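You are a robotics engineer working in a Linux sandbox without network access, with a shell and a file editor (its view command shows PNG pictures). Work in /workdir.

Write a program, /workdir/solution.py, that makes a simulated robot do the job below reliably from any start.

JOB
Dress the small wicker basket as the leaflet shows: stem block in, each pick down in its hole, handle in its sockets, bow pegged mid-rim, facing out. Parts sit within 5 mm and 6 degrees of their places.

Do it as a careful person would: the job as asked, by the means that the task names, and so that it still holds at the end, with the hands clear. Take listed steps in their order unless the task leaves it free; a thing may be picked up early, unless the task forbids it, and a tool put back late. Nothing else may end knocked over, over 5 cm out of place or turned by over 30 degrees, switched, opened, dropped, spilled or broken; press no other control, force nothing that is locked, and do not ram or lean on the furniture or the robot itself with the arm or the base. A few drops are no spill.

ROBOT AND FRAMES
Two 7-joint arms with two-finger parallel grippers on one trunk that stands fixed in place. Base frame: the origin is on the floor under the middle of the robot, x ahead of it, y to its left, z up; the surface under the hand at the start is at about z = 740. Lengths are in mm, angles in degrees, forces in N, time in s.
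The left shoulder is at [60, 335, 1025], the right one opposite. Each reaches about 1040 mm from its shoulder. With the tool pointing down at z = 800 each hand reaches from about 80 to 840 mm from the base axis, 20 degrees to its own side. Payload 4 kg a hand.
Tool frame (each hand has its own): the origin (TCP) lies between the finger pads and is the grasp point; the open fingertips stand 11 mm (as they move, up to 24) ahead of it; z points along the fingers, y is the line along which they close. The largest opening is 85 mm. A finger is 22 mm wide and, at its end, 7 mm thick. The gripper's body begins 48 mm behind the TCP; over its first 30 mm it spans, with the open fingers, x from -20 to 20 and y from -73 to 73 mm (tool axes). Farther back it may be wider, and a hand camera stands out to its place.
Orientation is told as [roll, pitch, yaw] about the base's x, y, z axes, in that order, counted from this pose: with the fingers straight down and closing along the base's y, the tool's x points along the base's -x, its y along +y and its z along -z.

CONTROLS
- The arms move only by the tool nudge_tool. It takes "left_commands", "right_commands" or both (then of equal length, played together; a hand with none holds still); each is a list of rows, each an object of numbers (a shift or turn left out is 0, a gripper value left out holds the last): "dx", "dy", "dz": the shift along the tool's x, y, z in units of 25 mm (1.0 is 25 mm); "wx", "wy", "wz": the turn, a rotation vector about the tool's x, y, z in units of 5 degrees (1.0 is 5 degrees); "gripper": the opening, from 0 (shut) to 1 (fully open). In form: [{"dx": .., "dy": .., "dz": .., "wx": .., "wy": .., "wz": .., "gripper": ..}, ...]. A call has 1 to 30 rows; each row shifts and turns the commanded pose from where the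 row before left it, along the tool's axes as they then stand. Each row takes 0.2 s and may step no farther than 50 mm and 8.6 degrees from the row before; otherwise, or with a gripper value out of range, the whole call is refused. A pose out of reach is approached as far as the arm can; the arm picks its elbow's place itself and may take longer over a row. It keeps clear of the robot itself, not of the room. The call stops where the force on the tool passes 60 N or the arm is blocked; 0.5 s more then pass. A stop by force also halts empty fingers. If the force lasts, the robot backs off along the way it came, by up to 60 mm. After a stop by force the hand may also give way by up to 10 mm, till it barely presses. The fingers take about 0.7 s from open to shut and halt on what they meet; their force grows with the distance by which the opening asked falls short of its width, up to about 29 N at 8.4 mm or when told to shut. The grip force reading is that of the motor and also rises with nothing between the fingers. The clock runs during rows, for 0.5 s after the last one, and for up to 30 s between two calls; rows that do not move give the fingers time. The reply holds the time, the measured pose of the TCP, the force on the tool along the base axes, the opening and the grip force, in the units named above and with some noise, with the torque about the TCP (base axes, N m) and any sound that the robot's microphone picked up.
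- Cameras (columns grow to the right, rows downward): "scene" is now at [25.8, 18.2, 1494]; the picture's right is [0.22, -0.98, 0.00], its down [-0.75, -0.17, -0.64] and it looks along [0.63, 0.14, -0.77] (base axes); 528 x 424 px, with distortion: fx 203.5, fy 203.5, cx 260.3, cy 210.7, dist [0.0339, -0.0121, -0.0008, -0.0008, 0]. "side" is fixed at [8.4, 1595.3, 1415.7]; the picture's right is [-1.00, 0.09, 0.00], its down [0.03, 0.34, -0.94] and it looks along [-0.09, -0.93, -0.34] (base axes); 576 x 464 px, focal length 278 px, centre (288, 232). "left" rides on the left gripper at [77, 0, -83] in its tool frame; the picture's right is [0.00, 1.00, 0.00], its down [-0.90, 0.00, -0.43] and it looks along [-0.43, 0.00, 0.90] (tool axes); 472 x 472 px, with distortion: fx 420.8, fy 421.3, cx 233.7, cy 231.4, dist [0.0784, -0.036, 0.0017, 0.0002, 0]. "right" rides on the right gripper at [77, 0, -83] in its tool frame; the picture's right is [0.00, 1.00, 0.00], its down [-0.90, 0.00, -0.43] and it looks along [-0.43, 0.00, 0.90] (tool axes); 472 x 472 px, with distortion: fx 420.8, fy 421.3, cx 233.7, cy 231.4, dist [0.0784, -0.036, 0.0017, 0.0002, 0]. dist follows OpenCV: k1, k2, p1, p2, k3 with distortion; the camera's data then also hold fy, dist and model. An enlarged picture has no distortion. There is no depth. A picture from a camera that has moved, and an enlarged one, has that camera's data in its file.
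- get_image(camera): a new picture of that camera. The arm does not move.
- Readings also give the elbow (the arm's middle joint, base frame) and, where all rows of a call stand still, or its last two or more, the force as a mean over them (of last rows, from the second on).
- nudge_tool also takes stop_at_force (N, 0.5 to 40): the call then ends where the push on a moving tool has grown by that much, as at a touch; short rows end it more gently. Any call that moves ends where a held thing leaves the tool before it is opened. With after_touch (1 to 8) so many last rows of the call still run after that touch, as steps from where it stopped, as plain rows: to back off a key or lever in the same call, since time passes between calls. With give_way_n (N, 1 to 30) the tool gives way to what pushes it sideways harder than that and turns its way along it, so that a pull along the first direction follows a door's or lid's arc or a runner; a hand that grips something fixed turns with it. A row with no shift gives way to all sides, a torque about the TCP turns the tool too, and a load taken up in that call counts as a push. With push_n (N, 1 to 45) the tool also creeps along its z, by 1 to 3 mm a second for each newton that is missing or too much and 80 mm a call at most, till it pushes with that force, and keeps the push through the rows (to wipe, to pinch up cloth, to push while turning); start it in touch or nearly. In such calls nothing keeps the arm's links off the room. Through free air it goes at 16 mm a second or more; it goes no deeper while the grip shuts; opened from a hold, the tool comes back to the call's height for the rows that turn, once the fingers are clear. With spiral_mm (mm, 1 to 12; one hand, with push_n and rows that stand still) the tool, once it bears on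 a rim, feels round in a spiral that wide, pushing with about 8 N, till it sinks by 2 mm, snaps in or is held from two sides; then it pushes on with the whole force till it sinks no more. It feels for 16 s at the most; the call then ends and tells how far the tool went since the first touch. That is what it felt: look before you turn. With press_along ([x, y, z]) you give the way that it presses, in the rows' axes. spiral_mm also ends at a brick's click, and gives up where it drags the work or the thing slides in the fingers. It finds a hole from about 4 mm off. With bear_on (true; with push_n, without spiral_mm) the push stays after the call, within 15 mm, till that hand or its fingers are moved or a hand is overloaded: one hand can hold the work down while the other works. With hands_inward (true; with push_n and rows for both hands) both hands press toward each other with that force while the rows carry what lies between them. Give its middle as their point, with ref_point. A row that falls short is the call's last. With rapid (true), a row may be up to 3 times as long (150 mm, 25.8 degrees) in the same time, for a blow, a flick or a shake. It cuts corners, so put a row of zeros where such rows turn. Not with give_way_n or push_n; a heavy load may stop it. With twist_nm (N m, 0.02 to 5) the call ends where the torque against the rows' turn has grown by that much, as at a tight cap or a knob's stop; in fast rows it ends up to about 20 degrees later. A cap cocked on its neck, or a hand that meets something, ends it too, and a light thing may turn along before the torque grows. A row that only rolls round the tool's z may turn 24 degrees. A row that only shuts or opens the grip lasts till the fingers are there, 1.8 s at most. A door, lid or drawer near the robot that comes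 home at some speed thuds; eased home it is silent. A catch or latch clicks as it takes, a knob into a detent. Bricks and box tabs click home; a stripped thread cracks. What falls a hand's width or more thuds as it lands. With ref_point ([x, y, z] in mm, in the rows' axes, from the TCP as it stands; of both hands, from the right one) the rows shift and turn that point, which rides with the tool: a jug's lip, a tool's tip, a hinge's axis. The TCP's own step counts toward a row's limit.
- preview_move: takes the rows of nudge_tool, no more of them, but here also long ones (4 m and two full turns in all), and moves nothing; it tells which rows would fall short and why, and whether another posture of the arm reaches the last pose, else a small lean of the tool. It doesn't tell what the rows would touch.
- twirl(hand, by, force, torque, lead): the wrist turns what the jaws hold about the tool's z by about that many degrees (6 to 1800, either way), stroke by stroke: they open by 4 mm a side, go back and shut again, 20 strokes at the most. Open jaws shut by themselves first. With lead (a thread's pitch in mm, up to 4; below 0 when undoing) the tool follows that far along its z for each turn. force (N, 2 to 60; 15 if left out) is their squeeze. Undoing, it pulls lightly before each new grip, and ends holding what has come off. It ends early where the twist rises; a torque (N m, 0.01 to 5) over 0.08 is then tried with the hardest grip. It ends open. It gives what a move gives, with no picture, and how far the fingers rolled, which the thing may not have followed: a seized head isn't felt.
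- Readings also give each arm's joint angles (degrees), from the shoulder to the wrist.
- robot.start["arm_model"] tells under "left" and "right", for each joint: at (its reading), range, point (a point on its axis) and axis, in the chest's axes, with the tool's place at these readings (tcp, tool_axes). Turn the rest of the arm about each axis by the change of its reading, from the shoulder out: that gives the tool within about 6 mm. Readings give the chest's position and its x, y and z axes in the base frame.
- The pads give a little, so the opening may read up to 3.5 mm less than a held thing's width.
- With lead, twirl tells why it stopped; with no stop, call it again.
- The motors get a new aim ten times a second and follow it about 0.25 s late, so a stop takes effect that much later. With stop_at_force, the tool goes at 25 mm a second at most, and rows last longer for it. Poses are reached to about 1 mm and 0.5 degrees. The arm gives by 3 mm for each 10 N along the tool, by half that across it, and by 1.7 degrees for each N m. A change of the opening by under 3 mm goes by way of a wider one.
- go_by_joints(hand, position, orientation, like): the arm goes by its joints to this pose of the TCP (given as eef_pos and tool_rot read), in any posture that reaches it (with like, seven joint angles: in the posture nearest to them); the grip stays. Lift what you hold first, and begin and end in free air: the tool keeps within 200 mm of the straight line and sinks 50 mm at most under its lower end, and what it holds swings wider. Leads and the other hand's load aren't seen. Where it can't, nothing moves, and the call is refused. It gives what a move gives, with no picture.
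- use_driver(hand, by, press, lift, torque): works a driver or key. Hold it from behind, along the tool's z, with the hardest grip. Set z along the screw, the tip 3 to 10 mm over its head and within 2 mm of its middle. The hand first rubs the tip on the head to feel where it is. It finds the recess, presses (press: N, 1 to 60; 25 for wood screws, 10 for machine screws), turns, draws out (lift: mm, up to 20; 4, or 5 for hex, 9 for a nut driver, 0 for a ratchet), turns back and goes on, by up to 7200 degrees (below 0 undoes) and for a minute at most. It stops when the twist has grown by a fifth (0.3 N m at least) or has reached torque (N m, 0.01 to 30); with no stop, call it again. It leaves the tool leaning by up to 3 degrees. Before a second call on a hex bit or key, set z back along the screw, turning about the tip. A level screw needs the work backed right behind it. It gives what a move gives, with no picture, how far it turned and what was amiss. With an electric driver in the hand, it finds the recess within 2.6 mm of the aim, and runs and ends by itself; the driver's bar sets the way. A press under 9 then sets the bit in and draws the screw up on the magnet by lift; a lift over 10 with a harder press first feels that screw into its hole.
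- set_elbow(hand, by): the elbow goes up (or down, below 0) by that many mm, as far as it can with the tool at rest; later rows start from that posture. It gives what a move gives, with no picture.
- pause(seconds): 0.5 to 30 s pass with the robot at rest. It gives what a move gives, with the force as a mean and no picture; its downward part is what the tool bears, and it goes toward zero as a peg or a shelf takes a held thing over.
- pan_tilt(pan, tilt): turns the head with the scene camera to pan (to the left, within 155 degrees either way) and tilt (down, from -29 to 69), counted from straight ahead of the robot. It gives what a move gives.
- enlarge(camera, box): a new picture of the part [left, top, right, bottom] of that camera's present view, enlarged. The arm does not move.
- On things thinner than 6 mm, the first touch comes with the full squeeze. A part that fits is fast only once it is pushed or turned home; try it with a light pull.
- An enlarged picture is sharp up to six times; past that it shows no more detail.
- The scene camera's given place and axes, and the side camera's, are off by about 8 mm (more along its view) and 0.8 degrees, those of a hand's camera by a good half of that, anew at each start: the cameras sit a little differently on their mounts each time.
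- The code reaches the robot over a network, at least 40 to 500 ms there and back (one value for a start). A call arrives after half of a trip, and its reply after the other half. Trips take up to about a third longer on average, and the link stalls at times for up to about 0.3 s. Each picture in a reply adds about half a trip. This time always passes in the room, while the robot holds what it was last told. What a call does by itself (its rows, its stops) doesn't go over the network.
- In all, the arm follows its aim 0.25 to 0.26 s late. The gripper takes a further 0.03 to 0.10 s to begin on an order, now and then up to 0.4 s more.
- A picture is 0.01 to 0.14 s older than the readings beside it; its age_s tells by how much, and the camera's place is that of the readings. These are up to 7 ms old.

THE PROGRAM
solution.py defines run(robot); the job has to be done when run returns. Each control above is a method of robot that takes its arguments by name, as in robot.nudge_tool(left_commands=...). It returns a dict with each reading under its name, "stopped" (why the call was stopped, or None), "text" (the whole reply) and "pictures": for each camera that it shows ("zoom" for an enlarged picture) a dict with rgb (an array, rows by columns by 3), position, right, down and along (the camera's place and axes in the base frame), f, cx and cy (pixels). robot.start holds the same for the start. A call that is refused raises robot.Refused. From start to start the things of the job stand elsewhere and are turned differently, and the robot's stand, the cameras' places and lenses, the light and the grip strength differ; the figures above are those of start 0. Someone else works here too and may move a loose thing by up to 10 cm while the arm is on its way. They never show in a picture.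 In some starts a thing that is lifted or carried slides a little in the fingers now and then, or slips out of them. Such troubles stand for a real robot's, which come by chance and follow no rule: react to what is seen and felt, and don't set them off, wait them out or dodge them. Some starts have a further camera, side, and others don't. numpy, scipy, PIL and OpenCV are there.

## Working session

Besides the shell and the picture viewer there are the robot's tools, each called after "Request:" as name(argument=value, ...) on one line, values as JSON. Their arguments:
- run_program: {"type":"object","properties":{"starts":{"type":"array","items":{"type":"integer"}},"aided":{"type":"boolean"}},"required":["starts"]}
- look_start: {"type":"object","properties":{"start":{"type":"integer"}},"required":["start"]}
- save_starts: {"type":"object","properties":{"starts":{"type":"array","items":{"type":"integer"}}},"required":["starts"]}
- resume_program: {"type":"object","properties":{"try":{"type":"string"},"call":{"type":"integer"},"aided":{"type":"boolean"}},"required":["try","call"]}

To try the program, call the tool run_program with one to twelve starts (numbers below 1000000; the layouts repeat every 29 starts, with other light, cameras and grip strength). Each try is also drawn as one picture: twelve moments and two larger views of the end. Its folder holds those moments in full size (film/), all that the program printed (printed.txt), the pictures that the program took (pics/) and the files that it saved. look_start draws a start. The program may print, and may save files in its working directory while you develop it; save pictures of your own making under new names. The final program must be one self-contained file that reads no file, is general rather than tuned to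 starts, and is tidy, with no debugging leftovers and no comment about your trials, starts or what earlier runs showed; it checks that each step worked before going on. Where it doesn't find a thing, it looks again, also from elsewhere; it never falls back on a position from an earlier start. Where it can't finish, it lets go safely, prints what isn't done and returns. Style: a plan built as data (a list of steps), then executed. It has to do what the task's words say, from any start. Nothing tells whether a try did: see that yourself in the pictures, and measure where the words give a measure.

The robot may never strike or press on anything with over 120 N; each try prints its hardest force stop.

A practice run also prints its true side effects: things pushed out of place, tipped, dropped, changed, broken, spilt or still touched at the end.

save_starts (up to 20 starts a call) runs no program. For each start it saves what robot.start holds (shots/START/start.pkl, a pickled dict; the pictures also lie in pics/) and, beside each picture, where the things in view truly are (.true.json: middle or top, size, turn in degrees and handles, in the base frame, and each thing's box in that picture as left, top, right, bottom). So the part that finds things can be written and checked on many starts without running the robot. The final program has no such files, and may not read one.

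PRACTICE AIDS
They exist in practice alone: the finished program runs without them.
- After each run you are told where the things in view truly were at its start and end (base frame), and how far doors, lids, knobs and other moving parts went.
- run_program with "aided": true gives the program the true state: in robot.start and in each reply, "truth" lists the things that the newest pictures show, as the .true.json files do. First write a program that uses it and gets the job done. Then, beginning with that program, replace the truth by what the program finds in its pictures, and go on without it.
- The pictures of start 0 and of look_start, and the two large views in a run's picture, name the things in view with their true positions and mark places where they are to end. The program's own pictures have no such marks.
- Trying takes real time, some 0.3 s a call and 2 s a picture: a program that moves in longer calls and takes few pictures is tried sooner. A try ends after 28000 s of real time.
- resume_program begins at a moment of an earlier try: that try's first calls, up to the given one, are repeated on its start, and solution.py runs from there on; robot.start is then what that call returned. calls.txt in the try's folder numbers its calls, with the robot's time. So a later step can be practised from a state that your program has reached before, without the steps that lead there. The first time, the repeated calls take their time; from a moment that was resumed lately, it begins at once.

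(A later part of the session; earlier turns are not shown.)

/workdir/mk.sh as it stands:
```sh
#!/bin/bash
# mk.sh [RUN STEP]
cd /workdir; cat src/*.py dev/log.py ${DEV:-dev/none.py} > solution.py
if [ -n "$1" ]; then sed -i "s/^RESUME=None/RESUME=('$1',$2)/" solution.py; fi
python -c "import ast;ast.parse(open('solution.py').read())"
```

```bash
cd /workdir && sed -n 1,400p src/f_job.py
```

```text
# ---------------------------------------------------------------- moving about and looking

class Room:
    """The robot and the things that it knows of."""

    def __init__(self, robot):
        self.rig = Rig(robot)
        self.arms = self.rig.arms
        self.things = []

    def add(self, kind, pose, support=None):
        self.things.append(Thing(kind, pose, pose, support))
        return self.things[-1]

    def relocate(self, thing, pose):
        """Notes a thing's new pose; what stands in it goes along."""
        change = pose @ inverse(thing.pose)
        thing.pose = pose
        for other in self.things:
            if other.support is thing:
                self.relocate(other, change @ other.pose)

    def standing_things(self, *ignored):
        ignored += tuple(arm.held for arm in self.arms)
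        return [thing for thing in self.things if not thing.lost and thing not in ignored]

    def obstacles(self, *ignored):
        return np.vstack([np.zeros((0, 4))] + [thing.balls() for thing in self.standing_things(*ignored)])

    def on_table(self, points):
        """Whether points lie over the stretch of table that the racks mark out."""
        corners = np.vstack([placed(thing.pose, OUTLINES["rack"][0]) for thing in self.things
                             if thing.kind == "rack"])[:, :2]
        return np.all((points[..., :2] > corners.min(0) - 12) & (points[..., :2] < corners.max(0) + 12))

    def nearest_arm(self, point):
        return min(self.arms, key=lambda arm: norm(arm.shoulder - point))

    def park(self, arm):
        if norm(arm.aim[:3, 3] - arm.rest[:3, 3]) > 20:
            arm.move(*route(arm, arm.rest, self.obstacles()))
            arm.lift_elbow()

    def park_both(self):
        for arm in self.arms:
            self.park(arm)

    def travel(self, arm, pose):
        for other in self.arms:
            if other is not arm:
                self.park(other)
        arm.move(*route(arm, pose, self.obstacles()), step=30 if arm.held else 45)

    def look(self, arm, point, distance, toward, slant=0):
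        self.travel(arm, plan_look(arm, point, distance, toward, slant, self.obstacles()))
        if arm.held is None:
            arm.lift_elbow()
            if arm.opening < FULL_OPENING:
                arm.grip(FULL_OPENING)
        return arm.view()

    def look_round(self, point, distance):
        """Views of a point from as many sides as can be reached."""
        arm, views = self.nearest_arm(point), []
        facing = heading(point - arm.shoulder) / 2
        for swing, slant in ((0, -22), (-70, 28), (0, 32), (70, 28), (0, 0)):
            with suppress(Trouble):
                views.append(self.look(arm, point, distance, facing + swing, slant))
        return views

    def get_ready(self):
        for arm in self.arms:
            arm.move(shifted(arm.aim, UP * max(0, arm.rest[2, 3] - 20 - arm.aim[2, 3])))
        for arm in self.arms:
            arm.joints_to(arm.rest, EASY_POSTURE)


# ---------------------------------------------------------------- finding the things

# The swing and tilt of the hand, the camera's distance, and the place looked at beside the block's middle.
CALIBRATION_VIEWS = [(0, 25, 330, 0, 0), (-55, 25, 330, 50, 30), (55, 25, 330, -40, -30),
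                     (25, 48, 340, 0, 0), (-25, 5, 340, 0, 0), (0, 25, 440, 70, -50)]
LOOK_DISTANCES = {"rack": 420, "holder": 450, "stand": 370, "basket": 340}
SEARCH_PLACES = [np.array([x, y, TABLE + 40]) for x, ys in ((470, (-300, -20, 260, 520)), (680, (420, 130, -160)))
                 for y in ys]


class Finder(Room):
    def __init__(self, robot):
        super().__init__(robot)
        self.block = self.basket = self.handle = self.bow = None
        self.survey = []

    def take_survey(self):
        """Pictures of the whole work area from the head."""
        self.park_both()
        (near, far), (right, left) = WORK_AREA
        edges = np.linspace(right, left, 4)
        self.survey = [self.rig.scene_view([(near, y, TABLE) for y in sides]
                                           + [(far, y, TABLE + 110) for y in sides]).picture
                       for sides in zip(edges, edges[1:])]

    def rough_poses(self, kind, *ignored):
        """Places where a thing may be: by the head's pictures, by new ones, and by the hands' cameras."""
        taken = [thing.pose[:3, 3] for thing in self.standing_things(*ignored) if thing.kind in MARKS]
        for fresh in (False, True) if self.survey else (True,):
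            if fresh:
                self.take_survey()
            views = [View(picture, self.arms[0].scene_mount) for picture in self.survey]
            yield from candidates(views, kind, 2, taken=taken)
        for place in SEARCH_PLACES:
            with suppress(Trouble):
                views.append(self.look(self.nearest_arm(place), place, 540, 0))
        yield from candidates(views[len(self.survey):], kind, 4, taken=taken)

    def search_block(self):
        """Finds the block anywhere on the table; gives the arm that saw it and its pose."""
        self.survey = []
        for rough in self.rough_poses("block", self.block):
            arm = self.nearest_arm(rough[:3, 3])
            with suppress(Trouble):
                view = self.look(arm, placed(rough, UP * BLOCK[2]), 360, yaw_of(rough))
                pose, count = fit_block(rough, block_holes(view, rough, 50, 8), 6)
                if count >= 8:
                    return arm, pose
        raise Trouble("the stem block is not to be seen")

    def calibrate(self):
        """Finds the block and learns on its holes how the cameras really sit."""
        first, pose = self.search_block()
        for arm in sorted(self.arms, key=lambda arm: arm is not first):
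            pose = self.calibrate_arm(arm, pose)
        self.block = self.add("block", standing(*pose[:2, 3], TABLE, yaw_of(pose)))

    def calibrate_arm(self, arm, block):
        def sighting(view):
            holes = block_holes(view, block, 30, 3)
            if fit_block(block, holes, 7)[1] < max(5, len(holes)):
                return []
            return [(view.picture, list(holes), view.project(list(holes.values())))]

        sightings = []
        top = placed(block, UP * BLOCK[2])
        facing = heading(top - arm.shoulder) / 2
        for swing, tilt, distance, x, y in CALIBRATION_VIEWS:
            poses = [viewing(top + [x, y, 0], distance,
                             leaning(facing + swing * share - arm.side * turn, tilt + lean))
                     for lean in (0, 10, -10) for share, turn in ((1, 0), (1, 20), (0.5, 20), (0, 30))]
            poses = [shifted(pose, UP * max(0, TABLE + 255 - pose[2, 3])) for pose in poses]
            for pose in [pose for pose in poses if arm.reach(pose) > 10][:3]:
                with suppress(Trouble):
                    self.travel(arm, pose)
                    sightings += sighting(arm.view())
                    break
        if len(sightings) < 4:
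            raise Trouble("too few views of the block's holes")
        mount, block, scatter = fit_mount(block, sightings, np.array([5, 5, 5, .5, .5, .5, 50, 50, 3, 10]))
        note("calibrated", arm.name, len(sightings), mount, block[:3, 3], yaw_of(block), scatter)
        if scatter > 0.6:
            raise Trouble("the views of the block do not agree")
        arm.mount = mount
        self.park(arm)
        sightings = sighting(self.rig.scene_view(placed(block, rectangle(BLOCK, 25)[0])))
        if not sightings:
            raise Trouble("the head camera does not show the block's holes")
        arm.scene_mount = fit_mount(block, sightings, np.array([8, 8, 14, .8, .8, .8] + [0.01] * 4))[0]
        return block

    def outline_pose(self, arm, kind, rough, point=None):
        """Looks down on a thing's rough place and fits its outline: the pose and the view, or None."""
        outline = OUTLINES[kind]
        for slant in (0, 15):
            point = placed(rough, UP * outline[0][0, 2]) if point is None or slant else point
            view = self.look(arm, point, LOOK_DISTANCES[kind], wrap(yaw_of(rough), 180), slant)
            pose, share = fit_outline(view, rough, outline)
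            note(kind, pose[:3, 3], yaw_of(pose), share)
            if share > 0.42 and norm(pose[:2, 3] - rough[:2, 3]) < 15:
                return pose, view
            rough = candidates([view], kind, 1, [(middle - 130, middle + 130) for middle in rough[:2, 3]])[0]
        return None

    def search(self, kind, *ignored):
        """Finds a thing anywhere on the table by its outline; gives its pose and a view of it."""
        for rough in self.rough_poses(kind, *ignored):
            with suppress(Trouble):
                found = self.outline_pose(self.nearest_arm(rough[:3, 3]), kind, rough)
                if found and all(norm(thing.pose[:2, 3] - found[0][:2, 3]) > 55
                                 for thing in self.standing_things(*ignored) if thing.kind == kind):
                    return found
        raise Trouble(f"the {kind} is not to be seen")

    def find_rack(self):
        pose, view = self.search("rack")
        feet = [pose @ pose_of(foot) for foot in RACK_FEET]
        shares = np.array([list(head_shares(view, foot).values()) for foot in feet])
        note("heads", [list(LENGTHS)[i][:3] for i in shares.argmax(1)], shares.max(1))
        if shares.max(1).min() < 0.6:
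            views = [view] + self.look_round(placed(pose, UP * 100), 360)
            shares = np.mean([[list(head_shares(view, foot).values()) for foot in feet] for view in views], 0)
        if np.sum(shares.max(1) > 0.4) < 4:
            raise Trouble("the rack's picks are not to be seen")
        rack = self.add("rack", pose)
        for foot, share in zip(feet, shares):
            if share.max() > 0.3:
                self.add(list(LENGTHS)[share.argmax()], foot, rack)

    def find_handle(self):
        holder = self.add("holder", self.search("holder")[0])
        self.handle = self.add("handle", holder.pose @ HANDLE_IN_HOLDER, holder)

    def find_bow(self):
        stand = self.add("stand", self.search("stand")[0])
        self.bow = self.add("bow", stand.pose @ BOW_ON_STAND, stand)

    def find_basket(self):
        self.basket = self.add("basket", self.search("basket")[0])

    def locate_basket(self, arm, point=None):
        """Notes where the basket, and all that is in it, stands now; gives a view of it."""
        found = self.outline_pose(arm, "basket", self.basket.pose, point)
        if not found and arm.held is None:
            self.survey = []
            found = self.outline_pose(arm, "basket", self.search("basket", self.basket, self.block)[0])
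        if not found:
            raise Trouble("the basket is not to be seen")
        self.relocate(self.basket, found[0])
        return found[1]

    def locate_block(self, arm):
        """Notes where the block lies now, on the table or in the basket."""
        block = self.block
        last = standing(*block.pose[:2, 3], TABLE, yaw_of(block.pose))
        seat = self.basket.pose @ BLOCK_SEAT
        inside = norm(last[:2, 3] - seat[:2, 3]) < 60
        view = self.look(arm, placed(last, UP * BLOCK[2]), 360, yaw_of(last))
        options = [(seat, 25, 8, self.basket)] * int(inside) + [(last, 30, 8, None), (last, 110, 30, None)]
        for rough, reach, swing, support in options:
            pose, count = fit_block(rough, block_holes(view, rough, reach, swing), 3)
            note("block", pose[:3, 3], yaw_of(pose), count)
            if count >= 8:
                block.pose, block.support, block.lost = pose, support, False
                return
        block.lost = True
        block.pose = self.search_block()[1]
        raise Trouble("the stem block was not where it had been")

    def locate_hole(self, arm, number):
        """Shifts the block's noted pose so that this hole is where the hand's camera sees it."""
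        block = self.block
        view = self.locate_basket(arm, placed(block.pose, BLOCK_HOLES[number] * [1, 0.7, 1]))
        holes = block_holes(view, block.pose, 5, 0, [index for index in range(12) if index not in self.planted])
        shifts = {index: hole - placed(block.pose, BLOCK_HOLES[index]) for index, hole in holes.items()}
        note("hole", number, len(holes), shifts.get(number))
        if number in shifts or len(shifts) > 1:
            self.relocate(block, shifted(block.pose, shifts.get(number, np.median(list(shifts.values()), 0))))

    def find_fallen(self, thing, *places):
        raise Trouble("no finder")


# ---------------------------------------------------------------- handling

# What goes into holes: the rods' tips, their radius, the length that shows, and the holes' depth.
RODS = {"handle": (np.array([(HANDLE_SPAN, 0, 0), (-HANDLE_SPAN, 0, 0)]), 4.5, 26, SOCKET_DEPTH),
        **dict.fromkeys(LENGTHS, (np.zeros((1, 3)), STEM / 2, 75, HOLE_DEPTH))}
HOVER = 112


class Hands(Finder):
    def __init__(self, robot):
        super().__init__(robot)
        self.move = None
        self.backdrop = None

    def holding(self):
        return self.move is not None and self.move.arm.held is not None

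    def take(self, move):
        arm, thing, pinch = move.arm, move.thing, move.pinch
        tool = thing.pose @ pinch.tool
        over = shifted(tool, move.ways[0] * 60)
        note("take", thing.kind, arm.name, "az", heading(pinch.tool[:3, 1]) + 90, "tilt", 180 - tilt_of(pinch.tool),
             "at", pinch.point[2], "drop", move.drop, "base", move.base and move.base.kind)
        arm.grip(pinch.width + pinch.room)
        self.travel(arm, over)
        if thing is self.block and fit_block(thing.pose, block_holes(arm.view(), thing.pose, 2.5, 1))[1] < 4:
            raise Trouble("the stem block has been moved")
        arm.feel(tool, 5)
        stopped = norm(arm.pose[:3, 3] - tool[:3, 3]) > 5
        if not stopped:
            arm.settle(tool, tolerance=1.0)
            arm.grip(0)
        note("gripped", stopped, arm.width, arm.read("wrist_force"))
        if stopped or not max(1.5, 0.3 * pinch.width) < arm.width < pinch.width + 7:
            thing.lost = True
            arm.grip(pinch.width + pinch.room)
            arm.move(over, step=15)
            raise Trouble(f"the fingers did not get the {thing.kind}")
        lifted = shifted(tool, way_out(thing, self.obstacles(thing)) * 36)
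        arm.held, arm.hold, arm.held_width = thing, inverse(arm.pose) @ thing.pose, arm.width
        self.move, thing.support = move, None
        arm.move(*poses_along([tool, lifted], 10), shifted(lifted, UP * 34), step=18)

    def release(self, move):
        arm = move.arm
        move.thing.pose, move.thing.support, arm.held = move.goal, move.base, None
        arm.grip(move.pinch.width + 6)
        arm.wait(2)
        arm.move(shifted(arm.aim, move.ways[1] * 60), step=15)

    def lay_down(self, move):
        tool = move.goal @ inverse(move.arm.hold)
        self.travel(move.arm, shifted(tool, UP * 50))
        move.arm.feel(shifted(tool, UP * move.drop), 3)
        move.thing.lost = True
        self.release(move)

    def table_places(self, thing, turns):
        """Free poses for a thing on the table before the basket, the roomiest first."""
        obstacles, options = self.obstacles(thing), []
        for turn, ahead, aside in itertools.product(turns, range(100, 241, 20), range(-90, 91, 30)):
            shape = thing.balls(pose_of(np.zeros(3), turn))
            place = placed(self.basket.pose, [-ahead, aside, 0]) - shape[:, :3].mean(0)
            pose = pose_of(at_height(place, TABLE + 1 - (shape[:, 2] - shape[:, 3]).min()), turn)
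            shape = thing.balls(pose)
            if self.on_table(shape):
                gaps = cdist(shape[:, :2], obstacles[:, :2]) - shape[:, 3:] - obstacles[:, 3]
                options.append((min(gaps.min(), 60) - 0.05 * ahead - 0.02 * abs(aside), pose))
        return [pose for _, pose in sorted(options, key=lambda option: -option[0])]

    def choose_move(self, thing, base, seats):
        """A move to one of the seats or, for a fallen pick, to a place from which there is one."""
        obstacles = self.obstacles(thing)
        rolls = [standing(0, 0, 0, yaw) for yaw in range(0, 360, 15)]

        def fallen_move(pick):
            if pick.kind == "star" and tilt_of(pick.pose) < 80:
                return None
            turns = rolls[::12] if pick.kind == "star" else rolls
            return plan_move(self.arms, pick, fallen_pinches(pick.kind), base,
                             [seats[0] @ turn for turn in turns], obstacles)

        if thing.at_home or thing.kind not in LENGTHS:
            move = plan_move(self.arms, thing, upright_pinches(thing.kind), base, seats, obstacles)
        else:
            move = fallen_move(thing)
            for toward in (-45, 45, -70, 70, -20, 20, -90, 90) if move is None else ():
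                for place in self.table_places(thing, [lying(thing.kind, toward)])[:1]:
                    if fallen_move(Thing(thing.kind, place, thing.home)):
                        move = plan_move(self.arms, thing, fallen_pinches(thing.kind), None,
                                         [place @ roll for roll in rolls], obstacles)
                if move:
                    break
        if move is None:
            thing.lost = not thing.at_home
            raise Trouble(f"no way to take the {thing.kind} and set it down")
        return move

    def get(self, thing, base, seats, aim):
        """Gets a thing into a hand so that it can go to one of its seats; `aim` looks at its place."""
        for _ in range(4):
            if not self.holding():
                if thing.lost:
                    self.find_fallen(thing)
                move = self.choose_move(thing, base, seats)
                if move.base:
                    aim(move.arm)
                self.take(move)
            if self.move.base:
                return self.move
            self.lay_down(self.move)
        raise Trouble(f"the {thing.kind} does not come to lie so that it can be set in")

    def measure_hold(self, move):
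        """Shows a held thing's rods to the head camera and corrects its pose in the hand.

        Gives how far the tips were from where they had been thought to be.
        """
        arm, (tips, radius, length, _) = move.arm, RODS[move.thing.kind]
        spots = [placed(self.basket.pose, [-ahead, aside * arm.side, 30])
                 for aside in (40, 90, 0, -50) for ahead in (135, 160, 200)]
        backdrop = View(self.backdrop, arm.scene_mount)
        before = placed(arm.hold, tips)
        for reach in (26, 45, 26):
            sightings = []
            for tip in tips:
                for pose in plan_showing(arm, tip, length, spots, backdrop, self.obstacles()):
                    self.travel(arm, pose)
                    arm.lift_elbow()
                    arm.wait()
                    thing = arm.pose @ arm.hold
                    view = self.rig.scene_view(placed(thing, [tip - UP * 50, tip + UP * (length + 30)]),
                                               arm.scene_mount)
                    view.cast = backdrop.cast
                    seen = find_rod(view, placed(thing, tip), thing[:3, 2], radius, length, reach)
                    if seen:
                        sightings.append((arm.pose, view.place, tip, seen))
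            note("sightings", len(sightings))
```

```bash
cd /workdir && sed -n 401,700p src/f_job.py; cat src/g_plan.py
```

```text
            if len(sightings) >= 2 * len(tips):
                hold, misfit = fit_hold(arm.hold, move.pinch.point, sightings)
                note("hold", placed(inverse(arm.hold) @ hold, tips) - tips, misfit)
                arm.hold = hold
                if misfit < 0.7:
                    break
        else:
            raise Trouble(f"the held {move.thing.kind} cannot be measured")
        return norm(placed(arm.hold, tips) - before).max()

    def insert(self, move, sway, aim):
        """Lowers the held thing's rods into their holes, feels that they are in, and lets go.

        Gives the height over its seat at which it was let go.
        """
        arm, (tips, _, _, depth) = move.arm, RODS[move.thing.kind]
        offsets = [np.zeros(3)]
        if move.misses or not move.thing.at_home:
            if self.measure_hold(move) < 3 and move.misses:
                aim(arm)
                offsets += list(ring(3, range(0, 360, 60)))
        tool, points = move.goal @ inverse(arm.hold), placed(arm.hold, tips)
        self.travel(arm, shifted(tool, UP * HOVER))
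        move.misses += 1
        inside = max(depth + 8, TABLE + RIM_TOP - 7 - move.goal[2, 3])
        for offset in offsets if not arm.feel(shifted(tool, UP * inside), 4) else ():
            arm.settle(shifted(tool, offset + UP * (depth + 5)), points)
            arm.feel(shifted(tool, offset + UP * (move.drop or -6)), 4, step=3)
            height = (placed(arm.pose, points) - placed(tool, points))[:, 2].mean()
            note("in", (placed(arm.pose, points) - placed(tool, points)).mean(0))
            if height < depth - 7:
                if arm.probe(self.basket.pose[:3, :3] @ sway) < 0.1:
                    break
                self.release(move)
                return height
        arm.move(shifted(arm.aim, UP * (tool[2, 3] + HOVER - arm.aim[2, 3])), step=15)
        raise Trouble(f"the {move.thing.kind} missed its hole")

    def touch(self, arm, thing, top, force=5, shift=np.zeros(3)):
        """Presses on a thing's top with the shut fingers, and drags it by a shift.

        Gives how far over the point `top` it was met.
        """
        pose = plan_touch(arm, [top, top + shift], self.obstacles(thing))
        arm.grip(0)
        self.travel(arm, shifted(pose, UP * 32))
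        met = arm.feel(shifted(pose, UP * -12), force, step=4)
        height = arm.pose[2, 3] - pose[2, 3] if met else -np.inf
        note("touch", height)
        if met and shift.any():
            arm.feel(shifted(arm.aim, UP * -4), force, step=1)
            arm.move(shifted(arm.aim, shift), step=3)
        arm.move(shifted(arm.aim, UP * 70), step=20)
        return height

    def press_home(self, arm, thing, height):
        """Feels that a thing that has been let go stands at its full depth."""
        top = placed(thing.pose, UP * height)
        above = self.touch(arm, thing, top)
        if above > 3.5:
            above = self.touch(arm, thing, top, 12)
        if not -10 < above <= 3.5:
            thing.lost, thing.support = True, None
            raise Trouble(f"the {thing.kind} does not stand at its depth")

    def back_off(self):
        """After a trouble, raises each hand that is near to something."""
        for arm in self.arms:
            arm.aim = arm.pose
            poses = [shifted(arm.aim, UP * rise) for rise in range(0, 151, 15)]
            free = [pose for pose in poses if gap_at(arm, pose, self.obstacles()) > 12 and arm.reach(pose) > -10]
            if free and free[0] is not poses[0]:
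                arm.move(free[0], step=15)

    def let_go(self):
        """Lays on the table what a hand still holds."""
        if self.holding():
            move = self.move
            self.back_off()
            turn = (move.arm.pose @ move.arm.hold)[:3, :3]
            places = [place for place in self.table_places(move.thing, [turn])
                      if move.arm.reach(place @ inverse(move.arm.hold)) > 0]
            if not places:
                raise Trouble(f"no room to lay the {move.thing.kind} down")
            move.base, move.seat, move.drop, move.ways = None, places[0], -8, (UP, UP)
            self.lay_down(move)


# ---------------------------------------------------------------- the steps

class Job(Hands):
    def __init__(self, robot):
        super().__init__(robot)
        self.picks = {}
        self.planted = set()
        self.missing = []

    def free_block(self, arm):
        """Drags the block to where the fingers have room beside it."""
        block, obstacles = self.block, self.obstacles(self.block)

        def merit(shift):
            pose = shifted(block.pose, shift)
            room = hand_gap(pose @ upright_pinches("block")[0].tool, 66, obstacles)
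            gap = min(room, ball_gap(block.balls(pose), obstacles), 8)
            return gap - 0.03 * norm(shift) - 100 * (not self.on_table(pose[:3, 3] - [10, 0, 0]))

        shifts = at_height(grid(np.arange(-70, 71, 5), np.arange(-90, 91, 10)).reshape(-1, 2), 0)
        self.touch(arm, block, placed(block.pose, UP * BLOCK[2]), 6, max(shifts, key=merit))

    def fetch_block(self):
        """Takes the block, unless it lies in the basket."""
        block = self.block
        arm = self.nearest_arm(self.basket.pose[:3, 3])
        for _ in range(4):
            self.locate_basket(arm)
            self.locate_block(arm)
            if block.support:
                return
            move = plan_move(self.arms, block, upright_pinches("block"), self.basket, [BLOCK_SEAT],
                             self.obstacles(block))
            if move is None:
                self.free_block(arm)
            elif move.arm is arm:
                return self.take(move)
            else:
                arm = move.arm
        raise Trouble("the fingers find no room beside the stem block")

    def lower_block(self, move):
        arm = move.arm
        self.travel(arm, shifted(move.goal @ inverse(arm.hold), UP * 120))
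        view = arm.view()
        seen = fit_held_block(view, arm.pose @ arm.hold)
        note("held block", seen is not None and (inverse(arm.pose @ arm.hold) @ seen)[:3, 3],
             seen is not None and turn_between(arm.pose @ arm.hold, seen))
        if seen is not None:
            arm.hold = inverse(arm.pose) @ seen
        pose, share = fit_outline(view, self.basket.pose, OUTLINES["basket"])
        note("hover", share, pose[:3, 3] - self.basket.pose[:3, 3])
        if move.misses or share < 0.25 or norm(pose[:3, 3] - self.basket.pose[:3, 3]) > 3:
            self.locate_basket(arm)
        move.misses += 1
        tool = move.goal @ inverse(arm.hold)
        self.travel(arm, shifted(tool, UP * 116))
        arm.feel(shifted(tool, UP * move.drop), 5)
        if arm.pose[2, 3] - tool[2, 3] > move.drop + 10:
            raise Trouble("the stem block met the basket")
        arm.settle(arm.aim)
        self.release(move)

    def seat_block(self):
        block = self.block
        if not self.holding():
            self.fetch_block()
        if self.holding():
            self.lower_block(self.move)
        arm = self.nearest_arm(self.basket.pose[:3, 3])
        for _ in range(4):
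            self.locate_basket(arm)
            self.locate_block(arm)
            seat = self.basket.pose @ BLOCK_SEAT
            ends = [(0, y, BLOCK[2]) for y in (-90, 90)]
            errors = placed(seat, ends) - placed(block.pose, ends)
            note("seated", errors)
            if norm(errors).max() < 2.5:
                self.park_both()
                corners = [(x, y, 0) for x in (-290, 0) for y in (-200, 200)]
                self.backdrop = self.rig.scene_view(placed(self.basket.pose, corners)).picture
                return
            if not block.support:
                break
            worst = norm(errors).argmax()
            self.touch(arm, block, placed(block.pose, ends[worst]) * 0.7 + placed(block.pose, ends).mean(0) * 0.3,
                       5, errors[worst])
        raise Trouble("the stem block does not lie on the basket's floor")

    def plant(self, number):
        seat = pose_of(BLOCK_HOLES[number] - UP * HOLE_DEPTH)
        goal = self.block.pose @ seat
        if number not in self.picks:
            free = [thing for thing in self.things
                    if thing.kind == LEAFLET[number] and thing not in self.picks.values()]
            if not free:
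                raise Trouble(f"no {LEAFLET[number]} pick is left")
            self.picks[number] = min(free, key=lambda thing: norm(thing.pose[:3, 3] - goal[:3, 3]))
        pick = self.picks[number]
        if pick.lost:
            self.find_fallen(pick, (self.block, seat))
        if pick.support is self.block:
            self.press_home(self.nearest_arm(goal[:3, 3]), pick, LENGTHS[pick.kind])
        else:
            def aim(arm):
                self.locate_hole(arm, number)

            move = self.get(pick, self.block, [seat], aim)
            if self.insert(move, [0, 3, 0], aim) > 3.5:
                self.press_home(move.arm, pick, LENGTHS[pick.kind])
        self.planted.add(number)

    def check_picks(self):
        """Sees that each pick stands in its hole, and sets in again those that do not."""
        if not self.missing:
            view = self.locate_basket(self.nearest_arm(self.basket.pose[:3, 3]))
            for number in sorted(self.planted):
                pick = self.picks[number]
                note(pick.kind, head_shares(view, pick.pose)[pick.kind])
                if head_shares(view, pick.pose)[pick.kind] < 0.25:
                    pick.lost, pick.support = True, None
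                    self.missing.append(number)
        while self.missing:
            self.plant(self.missing[0])
            self.missing.pop(0)

    def fit_handle(self):
        handle, arm = self.handle, self.nearest_arm(self.basket.pose[:3, 3])
        if handle.lost:
            self.find_fallen(handle, *[(self.basket, seat) for seat in HANDLE_SEATS])
        if handle.support is not self.basket:
            move = self.get(handle, self.basket, HANDLE_SEATS, self.locate_basket)
            self.insert(move, [3, 0, 0], self.locate_basket)
            arm = move.arm
        self.press_home(arm, handle, HANDLE_TOP + 7)

    def lower_bow(self, move):
        """Feels for the rim with the peg's slot and lets go where it has gone down over it."""
        arm, lowest = move.arm, (38, None)
        if move.misses:
            self.locate_basket(arm)
        move.misses += 1

        def lower(across, twist):
            tool = move.goal @ standing(across, 0, 0, twist) @ inverse(arm.hold)
            arm.move(shifted(arm.aim, UP * max(0, tool[2, 3] + 58 - arm.aim[2, 3])), step=15)
            arm.settle(shifted(tool, UP * max(58, arm.aim[2, 3] - tool[2, 3] - 30)), tolerance=1.0)
            met = arm.feel(shifted(tool, UP * -7), 3, step=4)
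            note("bow in", across, twist, met, arm.pose[:3, 3] - tool[:3, 3])
            return arm.pose[2, 3] - tool[2, 3] if met else np.inf

        self.travel(arm, shifted(move.goal @ inverse(arm.hold), UP * HOVER))
        for offset in ((0, 0), (-5, 0), (5, 0), (0, 12), (0, -12), (-10, 0), (10, 0)):
            height = lower(*offset)
            if height < 6:
                return self.release(move)
            lowest = min(lowest, (height, offset), key=lambda option: option[0])
        if lowest[1] is None or lower(*lowest[1]) > 38:
            raise Trouble("the bow's peg missed the rim")
        self.release(move)

    def peg_bow(self):
        """Pegs the bow, then takes its knob again and lays the peg's outer leg flat to the wall."""
        bow = self.bow
        if bow.lost:
            self.find_fallen(bow, (self.basket, BOW_SEAT))
        if bow.support is not self.basket:
            self.lower_bow(self.get(bow, self.basket, [BOW_SEAT], self.locate_basket))
        hanging, snug = (BOW_SEAT @ pose_of([across, 0, 0], spin([0, -lean, 0]))
                         for across, lean in ((-0.5, 8), (3, 5)))
        bow.pose = self.basket.pose @ hanging
        move = plan_move([self.move.arm], bow, upright_pinches("bow"), self.basket, [snug], self.obstacles(bow))
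        if move is None:
            raise Trouble("the bow's knob is out of reach")
        arm, tool = move.arm, bow.pose @ move.pinch.tool
        arm.grip(move.pinch.width + move.pinch.room)
        self.travel(arm, shifted(tool, UP * 40))
        stopped = arm.feel(tool, 4)
        if not stopped:
            arm.settle(tool)
            arm.grip(0)
        note("knob", stopped, arm.width)
        if stopped or abs(arm.width - move.pinch.width) > 2.5:
            arm.grip(move.pinch.width + move.pinch.room)
            bow.lost, bow.support = True, None
            raise Trouble("the bow's knob is not at its place")
        arm.settle(move.goal @ move.pinch.tool)
        self.release(move)
        arm.view()


# ---------------------------------------------------------------- the plan

ATTEMPTS = 7
PICK_ORDER = (2, 3, 1, 4, 0, 5, 7, 10, 6, 11, 9, 8)


@dataclass
class Step:
    """The steps after a `vital` one cannot be taken without it."""
    name: str
    action: callable
    arguments: tuple = ()
    vital: bool = True


PLAN = [
    Step("getting ready", Job.get_ready),
    Step("finding the stem block", Job.calibrate),
    Step("finding the first rack", Job.find_rack),
    Step("finding the second rack", Job.find_rack),
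    Step("finding the handle", Job.find_handle),
    Step("finding the bow", Job.find_bow),
    Step("finding the basket", Job.find_basket),
    Step("stem block in", Job.seat_block),
    *[Step(f"{LEAFLET[number]} pick in hole {number + 1}", Job.plant, (number,), vital=False)
      for number in PICK_ORDER],
    Step("all picks down in their holes", Job.check_picks, vital=False),
    Step("handle in its sockets", Job.fit_handle, vital=False),
    Step("bow pegged mid-rim", Job.peg_bow, vital=False),
]


def carry_out(job, name, action, arguments=(), attempts=ATTEMPTS):
    """Tries an action until it works, and tells whether it did."""
    for attempt in range(attempts):
        try:
            if attempt:
                with suppress(Trouble):
                    job.back_off()
            action(job, *arguments)
            return True
        except Trouble as trouble:
            print(f"{name}: {trouble}")
            note("TROUBLE", trouble)
    return False


def run(robot):
    job, undone = Job(robot), list(PLAN)
    for step in PLAN:
        if carry_out(job, step.name, step.action, step.arguments):
            undone.remove(step)
        elif not carry_out(job, "letting go", Job.let_go) or step.vital:
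            break
    carry_out(job, "clearing the hands", Job.park_both)
    print("Not done: " + "; ".join(step.name for step in undone) if undone else "The basket is dressed.")
```

```bash
cd /workdir && DEV=dev/e15.py ./mk.sh && cat tmp/dv.py tmp/sub.py tmp/show.py
```

```text
import sys,glob,pickle,time,os
sys.path.insert(0,'/workdir/tmp')
from mont import mont
for _f in sorted(glob.glob('/workdir/src/*.py')): exec(open(_f).read())
np.set_printoptions(precision=2,suppress=True,linewidth=170)
def load(run): return pickle.load(open(glob.glob(f'/workdir/runs/{run}')[0]+'/log.pkl','rb'))
def u8(a,lo=0,hi=255):
    a=(np.clip((np.asarray(a,float)-lo)/(hi-lo),0,1)*255).astype(np.uint8)
    return np.ascontiguousarray(a if a.ndim==3 else np.dstack([a]*3))
def tr(e,name): return [t for t in e['truth'] if name in t['name']]
S11=[1,6,8,9,17,20,24,31,33,45,52,55]
_src=open('/workdir/dev/log.py').read()
exec(_src[_src.index("def _flat"):_src.index("def snapshot")])
def state(run,i):
    return _unflat(pickle.load(open(glob.glob(f'/workdir/runs/{run}')[0]+f'/state{i}.pkl','rb'))[0],{})
def sub(p,*pairs):
    p='/workdir/'+p; s=open(p).read()
    for a,b in pairs:
        assert a in s,(p,a)
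        s=s.replace(a,b)
    open(p,'w').write(s)
def cut(p,a,b,new):
    p='/workdir/'+p; s=open(p).read(); i=s.index(a); j=s.index(b,i) if b else len(s)
    open(p,'w').write(s[:i]+new+s[j:])
import sys,glob,re
sys.path.insert(0,'/workdir/tmp')
from mont import mont
# show.py run cols scale [idx...]
run=sys.argv[1]
d=sorted(glob.glob(f'/workdir/runs/{run}*'))[0] if run!='last' else sorted(glob.glob('/workdir/runs/*'))[-1]
cols=int(sys.argv[2]);sc=float(sys.argv[3])
f=[x for x in sorted(glob.glob(d+'/pics/*.png')) if '/000_' not in x]
if len(sys.argv)>4:
    sel=[]
    for a in sys.argv[4:]:
        if ':' in a:
            lo,hi=a.split(':'); sel+=f[int(lo) if lo else None:int(hi) if hi else None]
        else: sel.append(f[int(a)])
    labs=[f'{f.index(x)} '+x.split('/')[-1] for x in sel]; f=sel
else: labs=[f'{i} '+x.split('/')[-1] for i,x in enumerate(f)]
mont(f,'/workdir/tmp/a.png',cols,sc,labs); print(d,len(f))
```

Request:
run_program(starts=[0,9], aided=true)

```text
start 0: the program ran to its end; ended at 985 s after 592 calls; force stops 0; side effects: star pick on the floor; picture: runs/026_start0/film.png
truly, at the start (base frame, mm): small wicker basket middle [623.0, 144.0, 795.0], turned -87.0 degrees; drilled stem block middle [488.0, 193.0, 762.0], turned -90.0 degrees; red berry pick middle [495.0, -141.0, 827.0], turned -90.0 degrees; cotton boll pick middle [420.0, 383.0, 825.0], turned -90.0 degrees; yellow star pick middle [421.0, -64.0, 833.0], turned -90.0 degrees; yellow star pick middle [496.0, 460.0, 833.0], turned -90.0 degrees; cotton boll pick middle [420.0, -141.0, 825.0], turned -90.0 degrees; red berry pick middle [421.0, 459.0, 827.0], turned -90.0 degrees; eucalyptus pick middle [494.0, 383.0, 835.0], turned -90.0 degrees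; willow leaf pick middle [569.0, -64.0, 853.0], turned -90.0 degrees; willow leaf pick middle [569.0, 460.0, 853.0], turned -90.0 degrees; willow leaf pick middle [569.0, -140.0, 853.0], turned -90.0 degrees; willow leaf pick middle [569.0, 385.0, 853.0], turned -90.0 degrees; eucalyptus pick middle [494.0, -65.0, 835.0], turned -90.0 degrees; twisted basket handle middle [555.0, 558.0, 849.0], turned 0.0 degrees; pegged gingham bow middle [539.0, -238.0, 826.0], turned -90.0 degrees
truly, at the end (base frame, mm): small wicker basket middle [623.0, 144.0, 795.0], turned -87.0 degrees; drilled stem block middle [622.0, 144.0, 768.0], turned -87.0 degrees; red berry pick middle [509.0, -119.0, 789.0], turned -8.0 degrees; cotton boll pick middle [600.0, 215.0, 831.0], turned -87.0 degrees; yellow star pick middle [605.0, 132.0, 840.0], turned -87.0 degrees; yellow star pick middle [534.0, 1032.0, 5.0], turned -166.0 degrees; cotton boll pick middle [592.0, 122.0, 795.0], turned -108.0 degrees; red berry pick middle [599.0, 256.0, 834.0], turned -86.0 degrees; eucalyptus pick middle [635.0, 237.0, 842.0], turned -84.0 degrees; willow leaf pick middle [638.0, 154.0, 860.0], turned -87.0 degrees; willow leaf pick middle [490.0, 127.0, 754.0], turned -7.0 degrees; willow leaf pick middle [642.0, 115.0, 860.0], turned -88.0 degrees; willow leaf pick middle [655.0, 454.0, 770.0], turned -58.0 degrees; eucalyptus pick middle [637.0, -15.0, 751.0], turned 81.0 degrees; twisted basket handle middle [623.0, 145.0, 911.0], turned -87.0 degrees; pegged gingham bow middle [512.0, 152.0, 758.0], turned -68.0 degrees
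willow pick in hole 4: the willow missed its hole
willow pick in hole 2: dropped on purpose
willow pick in hole 2: skip
willow pick in hole 2: skip
willow pick in hole 2: skip
willow pick in hole 2: skip
willow pick in hole 2: skip
willow pick in hole 2: skip
willow pick in hole 5: the left hand did not arrive: it fell short
willow pick in hole 5: the left hand did not arrive: it fell short
willow pick in hole 5: the left hand did not arrive: it fell short
willow pick in hole 5: the left hand did not arrive: it fell short
willow pick in hole 5: the left hand did not arrive: it fell short
willow pick in hole 5: the left hand did not arrive: it fell short
willow pick in hole 5: the left hand did not arrive: it fell short
eucalyptus pick in hole 1: the eucalyptus missed its hole
eucalyptus pick in hole 6: dropped on purpose
eucalyptus pick in hole 6: skip
eucalyptus pick in hole 6: skip
eucalyptus pick in hole 6: skip
eucalyptus pick in hole 6: skip
eucalyptus pick in hole 6: skip
eucalyptus pick in hole 6: skip
cotton pick in hole 11: dropped on purpose
cotton pick in hole 11: skip
cotton pick in hole 11: skip
cotton pick in hole 11: skip
cotton pick in hole 11: skip
cotton pick in hole 11: skip
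cotton pick in hole 11: skip
berry pick in hole 12: dropped on purpose
berry pick in hole 12: skip
berry pick in hole 12: skip
berry pick in hole 12: skip
berry pick in hole 12: skip
berry pick in hole 12: skip
berry pick in hole 12: skip
star pick in hole 9: dropped on purpose
star pick in hole 9: skip
star pick in hole 9: skip
star pick in hole 9: skip
star pick in hole 9: skip
star pick in hole 9: skip
star pick in hole 9: skip
bow pegged mid-rim: the right hand did not arrive: it fell short
bow pegged mid-rim: the right hand did not arrive: it fell short
bow pegged mid-rim: the right hand did not arrive: it fell short
bow pegged mid-rim: the right hand did not arrive: it fell short
bow pegged mid-rim: the right hand did not arrive: it fell short
bow pegged mid-rim: the right hand did not arrive: it fell short
bow pegged mid-rim: the right hand did not arrive: it fell short
Not done: willow pick in hole 2; willow pick in hole 5; eucalyptus pick in hole 6; cotton pick in hole 11; berry pick in hole 12; star pick in hole 9; bow pegged mid-rim

start 9: the program ran to its end; ended at 1084 s after 645 calls; force stops 0; side effects: none; picture: runs/026_start9/film.png
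truly, at the start (base frame, mm): small wicker basket middle [549.0, 57.0, 795.0], turned -93.0 degrees; drilled stem block middle [401.0, 35.0, 762.0], turned -87.0 degrees; red berry pick middle [495.0, -241.0, 827.0], turned -90.0 degrees; cotton boll pick middle [420.0, 283.0, 825.0], turned -90.0 degrees; yellow star pick middle [421.0, -164.0, 833.0], turned -90.0 degrees; yellow star pick middle [496.0, 360.0, 833.0], turned -90.0 degrees; cotton boll pick middle [420.0, -241.0, 825.0], turned -90.0 degrees; red berry pick middle [421.0, 359.0, 827.0], turned -90.0 degrees; eucalyptus pick middle [494.0, 283.0, 835.0], turned -90.0 degrees; willow leaf pick middle [569.0, -164.0, 853.0], turned -90.0 degrees; willow leaf pick middle [569.0, 360.0, 853.0], turned -90.0 degrees; willow leaf pick middle [569.0, -240.0, 853.0], turned -90.0 degrees; willow leaf pick middle [569.0, 285.0, 853.0], turned -90.0 degrees; eucalyptus pick middle [494.0, -165.0, 835.0], turned -90.0 degrees; twisted basket handle middle [555.0, 458.0, 849.0], turned 0.0 degrees; pegged gingham bow middle [539.0, -338.0, 826.0], turned -90.0 degrees
truly, at the end (base frame, mm): small wicker basket middle [551.0, 57.0, 795.0], turned -93.0 degrees; drilled stem block middle [551.0, 56.0, 768.0], turned -93.0 degrees; red berry pick middle [490.0, -128.0, 750.0], turned 89.0 degrees; cotton boll pick middle [537.0, 131.0, 832.0], turned -94.0 degrees; yellow star pick middle [534.0, 47.0, 840.0], turned -93.0 degrees; yellow star pick middle [533.0, 258.0, 785.0], turned 153.0 degrees; cotton boll pick middle [444.0, -67.0, 751.0], turned -54.0 degrees; red berry pick middle [540.0, 171.0, 834.0], turned -93.0 degrees; eucalyptus pick middle [571.0, 150.0, 842.0], turned -97.0 degrees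; willow leaf pick middle [565.0, 24.0, 860.0], turned -94.0 degrees; willow leaf pick middle [521.0, 215.0, 770.0], turned 158.0 degrees; willow leaf pick middle [565.0, -15.0, 860.0], turned -91.0 degrees; willow leaf pick middle [569.0, 64.0, 860.0], turned -93.0 degrees; eucalyptus pick middle [516.0, -147.0, 788.0], turned -18.0 degrees; twisted basket handle middle [551.0, 57.0, 911.0], turned -93.0 degrees; pegged gingham bow middle [490.0, 56.0, 824.0], turned -93.0 degrees
willow pick in hole 2: dropped on purpose
willow pick in hole 2: skip
willow pick in hole 2: skip
willow pick in hole 2: skip
willow pick in hole 2: skip
willow pick in hole 2: skip
willow pick in hole 2: skip
eucalyptus pick in hole 6: dropped on purpose
eucalyptus pick in hole 6: skip
eucalyptus pick in hole 6: skip
eucalyptus pick in hole 6: skip
eucalyptus pick in hole 6: skip
eucalyptus pick in hole 6: skip
eucalyptus pick in hole 6: skip
cotton pick in hole 11: dropped on purpose
cotton pick in hole 11: skip
cotton pick in hole 11: skip
cotton pick in hole 11: skip
cotton pick in hole 11: skip
cotton pick in hole 11: skip
cotton pick in hole 11: skip
berry pick in hole 12: dropped on purpose
berry pick in hole 12: skip
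berry pick in hole 12: skip
berry pick in hole 12: skip
berry pick in hole 12: skip
berry pick in hole 12: skip
berry pick in hole 12: skip
star pick in hole 9: dropped on purpose
star pick in hole 9: skip
star pick in hole 9: skip
star pick in hole 9: skip
star pick in hole 9: skip
star pick in hole 9: skip
star pick in hole 9: skip
handle in its sockets: the handle missed its hole
Not done: willow pick in hole 2; eucalyptus pick in hole 6; cotton pick in hole 11; berry pick in hole 12; star pick in hole 9
```

```bash
cd /workdir; cat runs/026_start0/out.txt | cut -c1-200
```

```text
   0 == 0 getting ready call 0 pic 0
  15 == 1 finding the stem block call 4 pic 0
  43 calibrated left 6 [ 2.6 -1.9 -3.2 -0.1 -0.2  0.1] [487.6 193.2 738.2] -0.16 0.14
  71 calibrated right 6 [-5.8 -0.6  0.  -0.2 -0.   0.2] [487.8 191.9 739.5] -0.15 0.16
  76 == 2 finding the first rack call 50 pic 18
  82 rack [ 494.9 -102.4  740. ] -0.08 0.64
  82 heads ['cot', 'sta', 'ber', 'euc', 'wil', 'wil'] [1.  0.9 1.  1.  1.  1. ]
  82 == 3 finding the second rack call 53 pic 19
  89 rack [495.  422.6 740. ] -0.08 0.65
  89 heads ['cot', 'ber', 'euc', 'sta', 'wil', 'wil'] [1.  1.  1.  0.8 1.  1. ]
  89 == 4 finding the handle call 57 pic 20
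  93 holder [554.8 555.4 740. ] -0.08 0.50
  93 == 5 finding the bow call 60 pic 21
 100 stand [ 545.1 -236.   740. ] -0.05 0.90
 100 == 6 finding the basket call 64 pic 22
 109 basket [622.2 144.5 740. ] 3.00 1.00
 109 == 7 stem block in call 68 pic 23
 111 basket [622.2 144.6 740. ] 3.00 1.00
 114 block [487.8 193.1 740. ] -0.14 12
 114 take block left az -90.00 tilt 0.00 at 42.00 drop 30 base basket
 126 gripped False 55.90 [-0.2  0.5  3.2]
 131 held block [-0.6  1.1 -1.8] [0.7 0.6 0.2]
 131 hover 0.38 [0.1 4.3 0. ]
 136 basket [622.4 144.6 740. ] 2.95 0.49
 154 basket [622.4 144.5 740. ] 2.93 1.00
 156 block [622.9 145.5 746. ] 2.98 12
 156 seated [[-0.6 -1.   0. ] [-0.5 -1.   0. ]]
 159 == 8 willow pick in hole 3 call 103 pic 31
 164 basket [622.4 144.5 740. ] 2.94 0.76
 164 hole 2 12 [-0.2 -0.5  0. ]
 164 take willow left az -40.00 tilt 10.00 at 180.00 drop 0 base block
 172 gripped False 40.40 [ 0.  -0.1  0.4]
 184 in [-0.7 -1.5  1.1]
 187 probe [ 22.6 -16.9]
 191 == 9 willow pick in hole 4 call 122 pic 32
 196 basket [622.4 144.7 740. ] 2.96 0.74
 196 hole 3 10 [-0.1  0.9  0. ]
 196 take willow left az -80.00 tilt 25.00 at 180.00 drop 0 base block
 206 gripped False 39.20 [ 0.8 -0.3  2.4]
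 217 in [ 0.1 -0.6 33.2]
 219 TROUBLE the willow missed its hole
 235 sightings 3
 235 hold [[-13.9  -0.8   1.1]] 0.20
 248 in [ 0.8 -0.   0.2]
 250 probe [ 17.  -16.9]
 254 == 10 willow pick in hole 2 call 161 pic 36
 259 basket [622.5 145.1 740. ] 2.91 0.75
 259 hole 1 7 [-0.7 -1.1  0. ]
 259 take willow left az -70.00 tilt 10.00 at 180.00 drop 0 base block
 269 gripped False 38.00 [0.4 0.4 0.5]
 271 DROP 5 30
 273 SOUND heard thud
 275 TROUBLE dropped on purpose
 308 FALLEN willow from [569.5 384.5 867. ] [([655.0, 454.0, 770.0], 98, [728.0, 811.0])] pics 37
 337 TROUBLE skip
 337 TROUBLE skip
 337 TROUBLE skip
 337 TROUBLE skip
 337 TROUBLE skip
 337 TROUBLE skip
 337 == 11 letting go call 214 pic 49
 337 == 12 willow pick in hole 5 call 214 pic 49
 343 basket [622.3 144.4 740. ] 2.99 0.71
 343 hole 4 7 [-0.7  0.9  0. ]
 343 take willow left az -70.00 tilt 20.00 at 180.00 drop 0 base block
 354 gripped False 38.00 [ 0.5  0.3 -0.8]
 363 TROUBLE the left hand did not arrive: it fell short
 365 TROUBLE the left hand did not arrive: it fell short
 366 TROUBLE the left hand did not arrive: it fell short
 367 TROUBLE the left hand did not arrive: it fell short
 368 TROUBLE the left hand did not arrive: it fell short
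 370 TROUBLE the left hand did not arrive: it fell short
 371 TROUBLE the left hand did not arrive: it fell short
 371 == 13 letting go call 231 pic 50
 380 SOUND heard thud
 380 == 14 eucalyptus pick in hole 1 call 236 pic 50
 390 basket [622.3 144.6 740. ] 2.98 0.68
 390 hole 0 7 [ 0.7 -0.5  0. ]
 390 take eucalyptus left az -90.00 tilt 10.00 at 149.00 drop 0 base block
 400 gripped False 30.90 [ 0.1 -0.1  1. ]
 412 in [-0.4 -0.4  0.9]
 414 probe [7.1 2.2]
 417 TROUBLE the eucalyptus missed its hole
 434 sightings 3
 434 hold [[ 4.6 -2.1  0.1]] 0.14
 445 in [-0.1 -0.7  0.6]
 448 probe [ 5.6 -9.9]
 452 == 15 eucalyptus pick in hole 6 call 277 pic 54
 460 basket [622.3 145.  740. ] 3.05 0.62
 460 hole 5 6 [-1.1  0.4  0. ]
 460 take eucalyptus left az -50.00 tilt 15.00 at 149.00 drop 0 base block
 469 gripped False 33.60 [0.1 0.1 0.4]
 471 DROP 12 27
 474 SOUND heard thud, thud
 476 TROUBLE dropped on purpose
 517 FALLEN eucalyptus from [569.2 -18.2 867.2] [([637.0, -15.0, 751.0], 84, [718.0, 785.0])] pics 55
 547 TROUBLE skip
 547 TROUBLE skip
 547 TROUBLE skip
 547 TROUBLE skip
 547 TROUBLE skip
 547 TROUBLE skip
 547 == 16 letting go call 332 pic 68
 547 == 17 cotton pick in hole 8 call 332 pic 68
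 560 basket [622.5 145.  740. ] 2.96 0.78
 560 hole 7 8 [ 0.8 -0.4  0. ]
 560 take cotton left az 0.00 tilt 10.00 at 132.00 drop 0 base block
 570 gripped False 15.10 [-0.1 -0.2  2.2]
 582 in [-0.3  0.7  1.2]
 584 probe [22.1 -0.1]
 588 == 18 cotton pick in hole 11 call 355 pic 69
 594 basket [622.4 144.5 740. ] 2.95 0.80
 594 hole 10 6 [-0.1  1.1  0. ]
 594 take cotton left az 10.00 tilt 10.00 at 132.00 drop 0 base block
 604 gripped False 15.60 [-0.7 -1.6  2.6]
 606 DROP 36 38
 614 TROUBLE dropped on purpose
 645 FALLEN cotton from [606.   93.4 827.1] [([592.0, 124.0, 796.0], 79, [766.0, 826.0])] pics 70
 676 TROUBLE skip
 676 TROUBLE skip
 676 TROUBLE skip
 676 TROUBLE skip
 676 TROUBLE skip
 676 TROUBLE skip
 676 == 19 letting go call 409 pic 82
 676 == 20 berry pick in hole 7 call 409 pic 82
 678 basket [622.4 144.9 740. ] 2.98 0.69
 678 hole 6 4 [ 0.2 -1.1  0. ]
 678 take berry left az -60.00 tilt 10.00 at 138.00 drop 0 base block
 688 gripped False 27.70 [0.7 0.  0.1]
 700 in [-0.5 -0.2  1.3]
 703 probe [ 17.7 -16. ]
 707 == 21 berry pick in hole 12 call 428 pic 83
 715 basket [622.3 144.9 740. ] 2.96 0.73
 715 hole 11 4 [-0.1 -0.7  0. ]
 715 take berry left az -80.00 tilt 10.00 at 138.00 drop 0 base block
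 725 gripped False 27.40 [ 0.8 -0.2  1. ]
 727 DROP 12 32
 730 SOUND heard thud
 731 TROUBLE dropped on purpose
 763 FALLEN berry from [533.6 -73.  868.4] [([509.0, -119.0, 789.0], 86, [760.0, 818.0])] pics 84
 791 TROUBLE skip
 791 TROUBLE skip
 791 TROUBLE skip
 791 TROUBLE skip
 791 TROUBLE skip
 791 TROUBLE skip
 791 == 22 letting go call 479 pic 94
 791 == 23 star pick in hole 10 call 479 pic 94
 804 basket [622.4 144.5 740. ] 2.97 0.86
 804 hole 9 4 None
 804 take star left az 0.00 tilt 10.00 at 151.00 drop 0 base block
 813 gripped False 37.90 [-0.1 -0.2 -0.6]
 825 in [ 1.3 -0.3  1.2]
 828 probe [ 21. -14.]
 832 == 24 star pick in hole 9 call 501 pic 95
 837 basket [622.5 145.3 740. ] 2.97 0.85
 837 hole 8 3 None
 837 take star left az 0.00 tilt 10.00 at 151.00 drop 15 base block
 848 gripped False 37.80 [-0.4 -0.1  0.6]
 850 DROP 12 48
 853 SOUND heard thud
 854 SOUND heard thud, thud
 854 TROUBLE dropped on purpose
 885 FALLEN star from [502.3 439.5 936.6] [([534.0, 1032.0, 5.0], 91, [-1.0, 11.0])] pics 96
 885 TROUBLE skip
 885 TROUBLE skip
 885 TROUBLE skip
 885 TROUBLE skip
 885 TROUBLE skip
 885 TROUBLE skip
 885 == 25 letting go call 538 pic 103
 885 == 26 all picks down in their holes call 538 pic 103
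 892 basket [622.5 144.9 740. ] 2.95 1.00
 892 eucalyptus 0.96
 892 willow 0.96
 892 willow 0.99
 892 berry 1.00
 892 cotton 1.00
 892 star 1.00
 892 == 27 handle in its sockets call 542 pic 104
 894 basket [622.7 145.1 740. ] 2.97 1.00
 894 take handle left az 0.00 tilt 17.96 at 195.00 drop 0 base basket
 905 gripped False 13.30 [-0.6  0.3 -0.9]
 921 in [ 0.7 -0.5  1.8]
 924 probe [ 23.2 -26.1]
 934 touch -2.00
 935 == 28 bow pegged mid-rim call 566 pic 105
 943 TROUBLE the right hand did not arrive: it fell short
 944 TROUBLE the right hand did not arrive: it fell short
 945 TROUBLE the right hand did not arrive: it fell short
 946 TROUBLE the right hand did not arrive: it fell short
 950 basket [622.9 144.2 740. ] 3.04 0.87
 950 take bow right az -20.00 tilt 40.00 at 24.00 drop 0 base basket
 960 gripped False 16.60 [-0.4 -0.3 -1.2]
 965 TROUBLE the right hand did not arrive: it fell short
 967 TROUBLE the right hand did not arrive: it fell short
 968 TROUBLE the right hand did not arrive: it fell short
 968 == 29 letting go call 584 pic 106
 978 == 30 clearing the hands call 589 pic 106
 984 END [('berr', 86), ('star', 91), ('boll', 78), ('berr', 2), ('euca', 2), ('leaf', 2), ('leaf', 84), ('leaf', 98), ('euca', 84), ('ging', 90)]
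```

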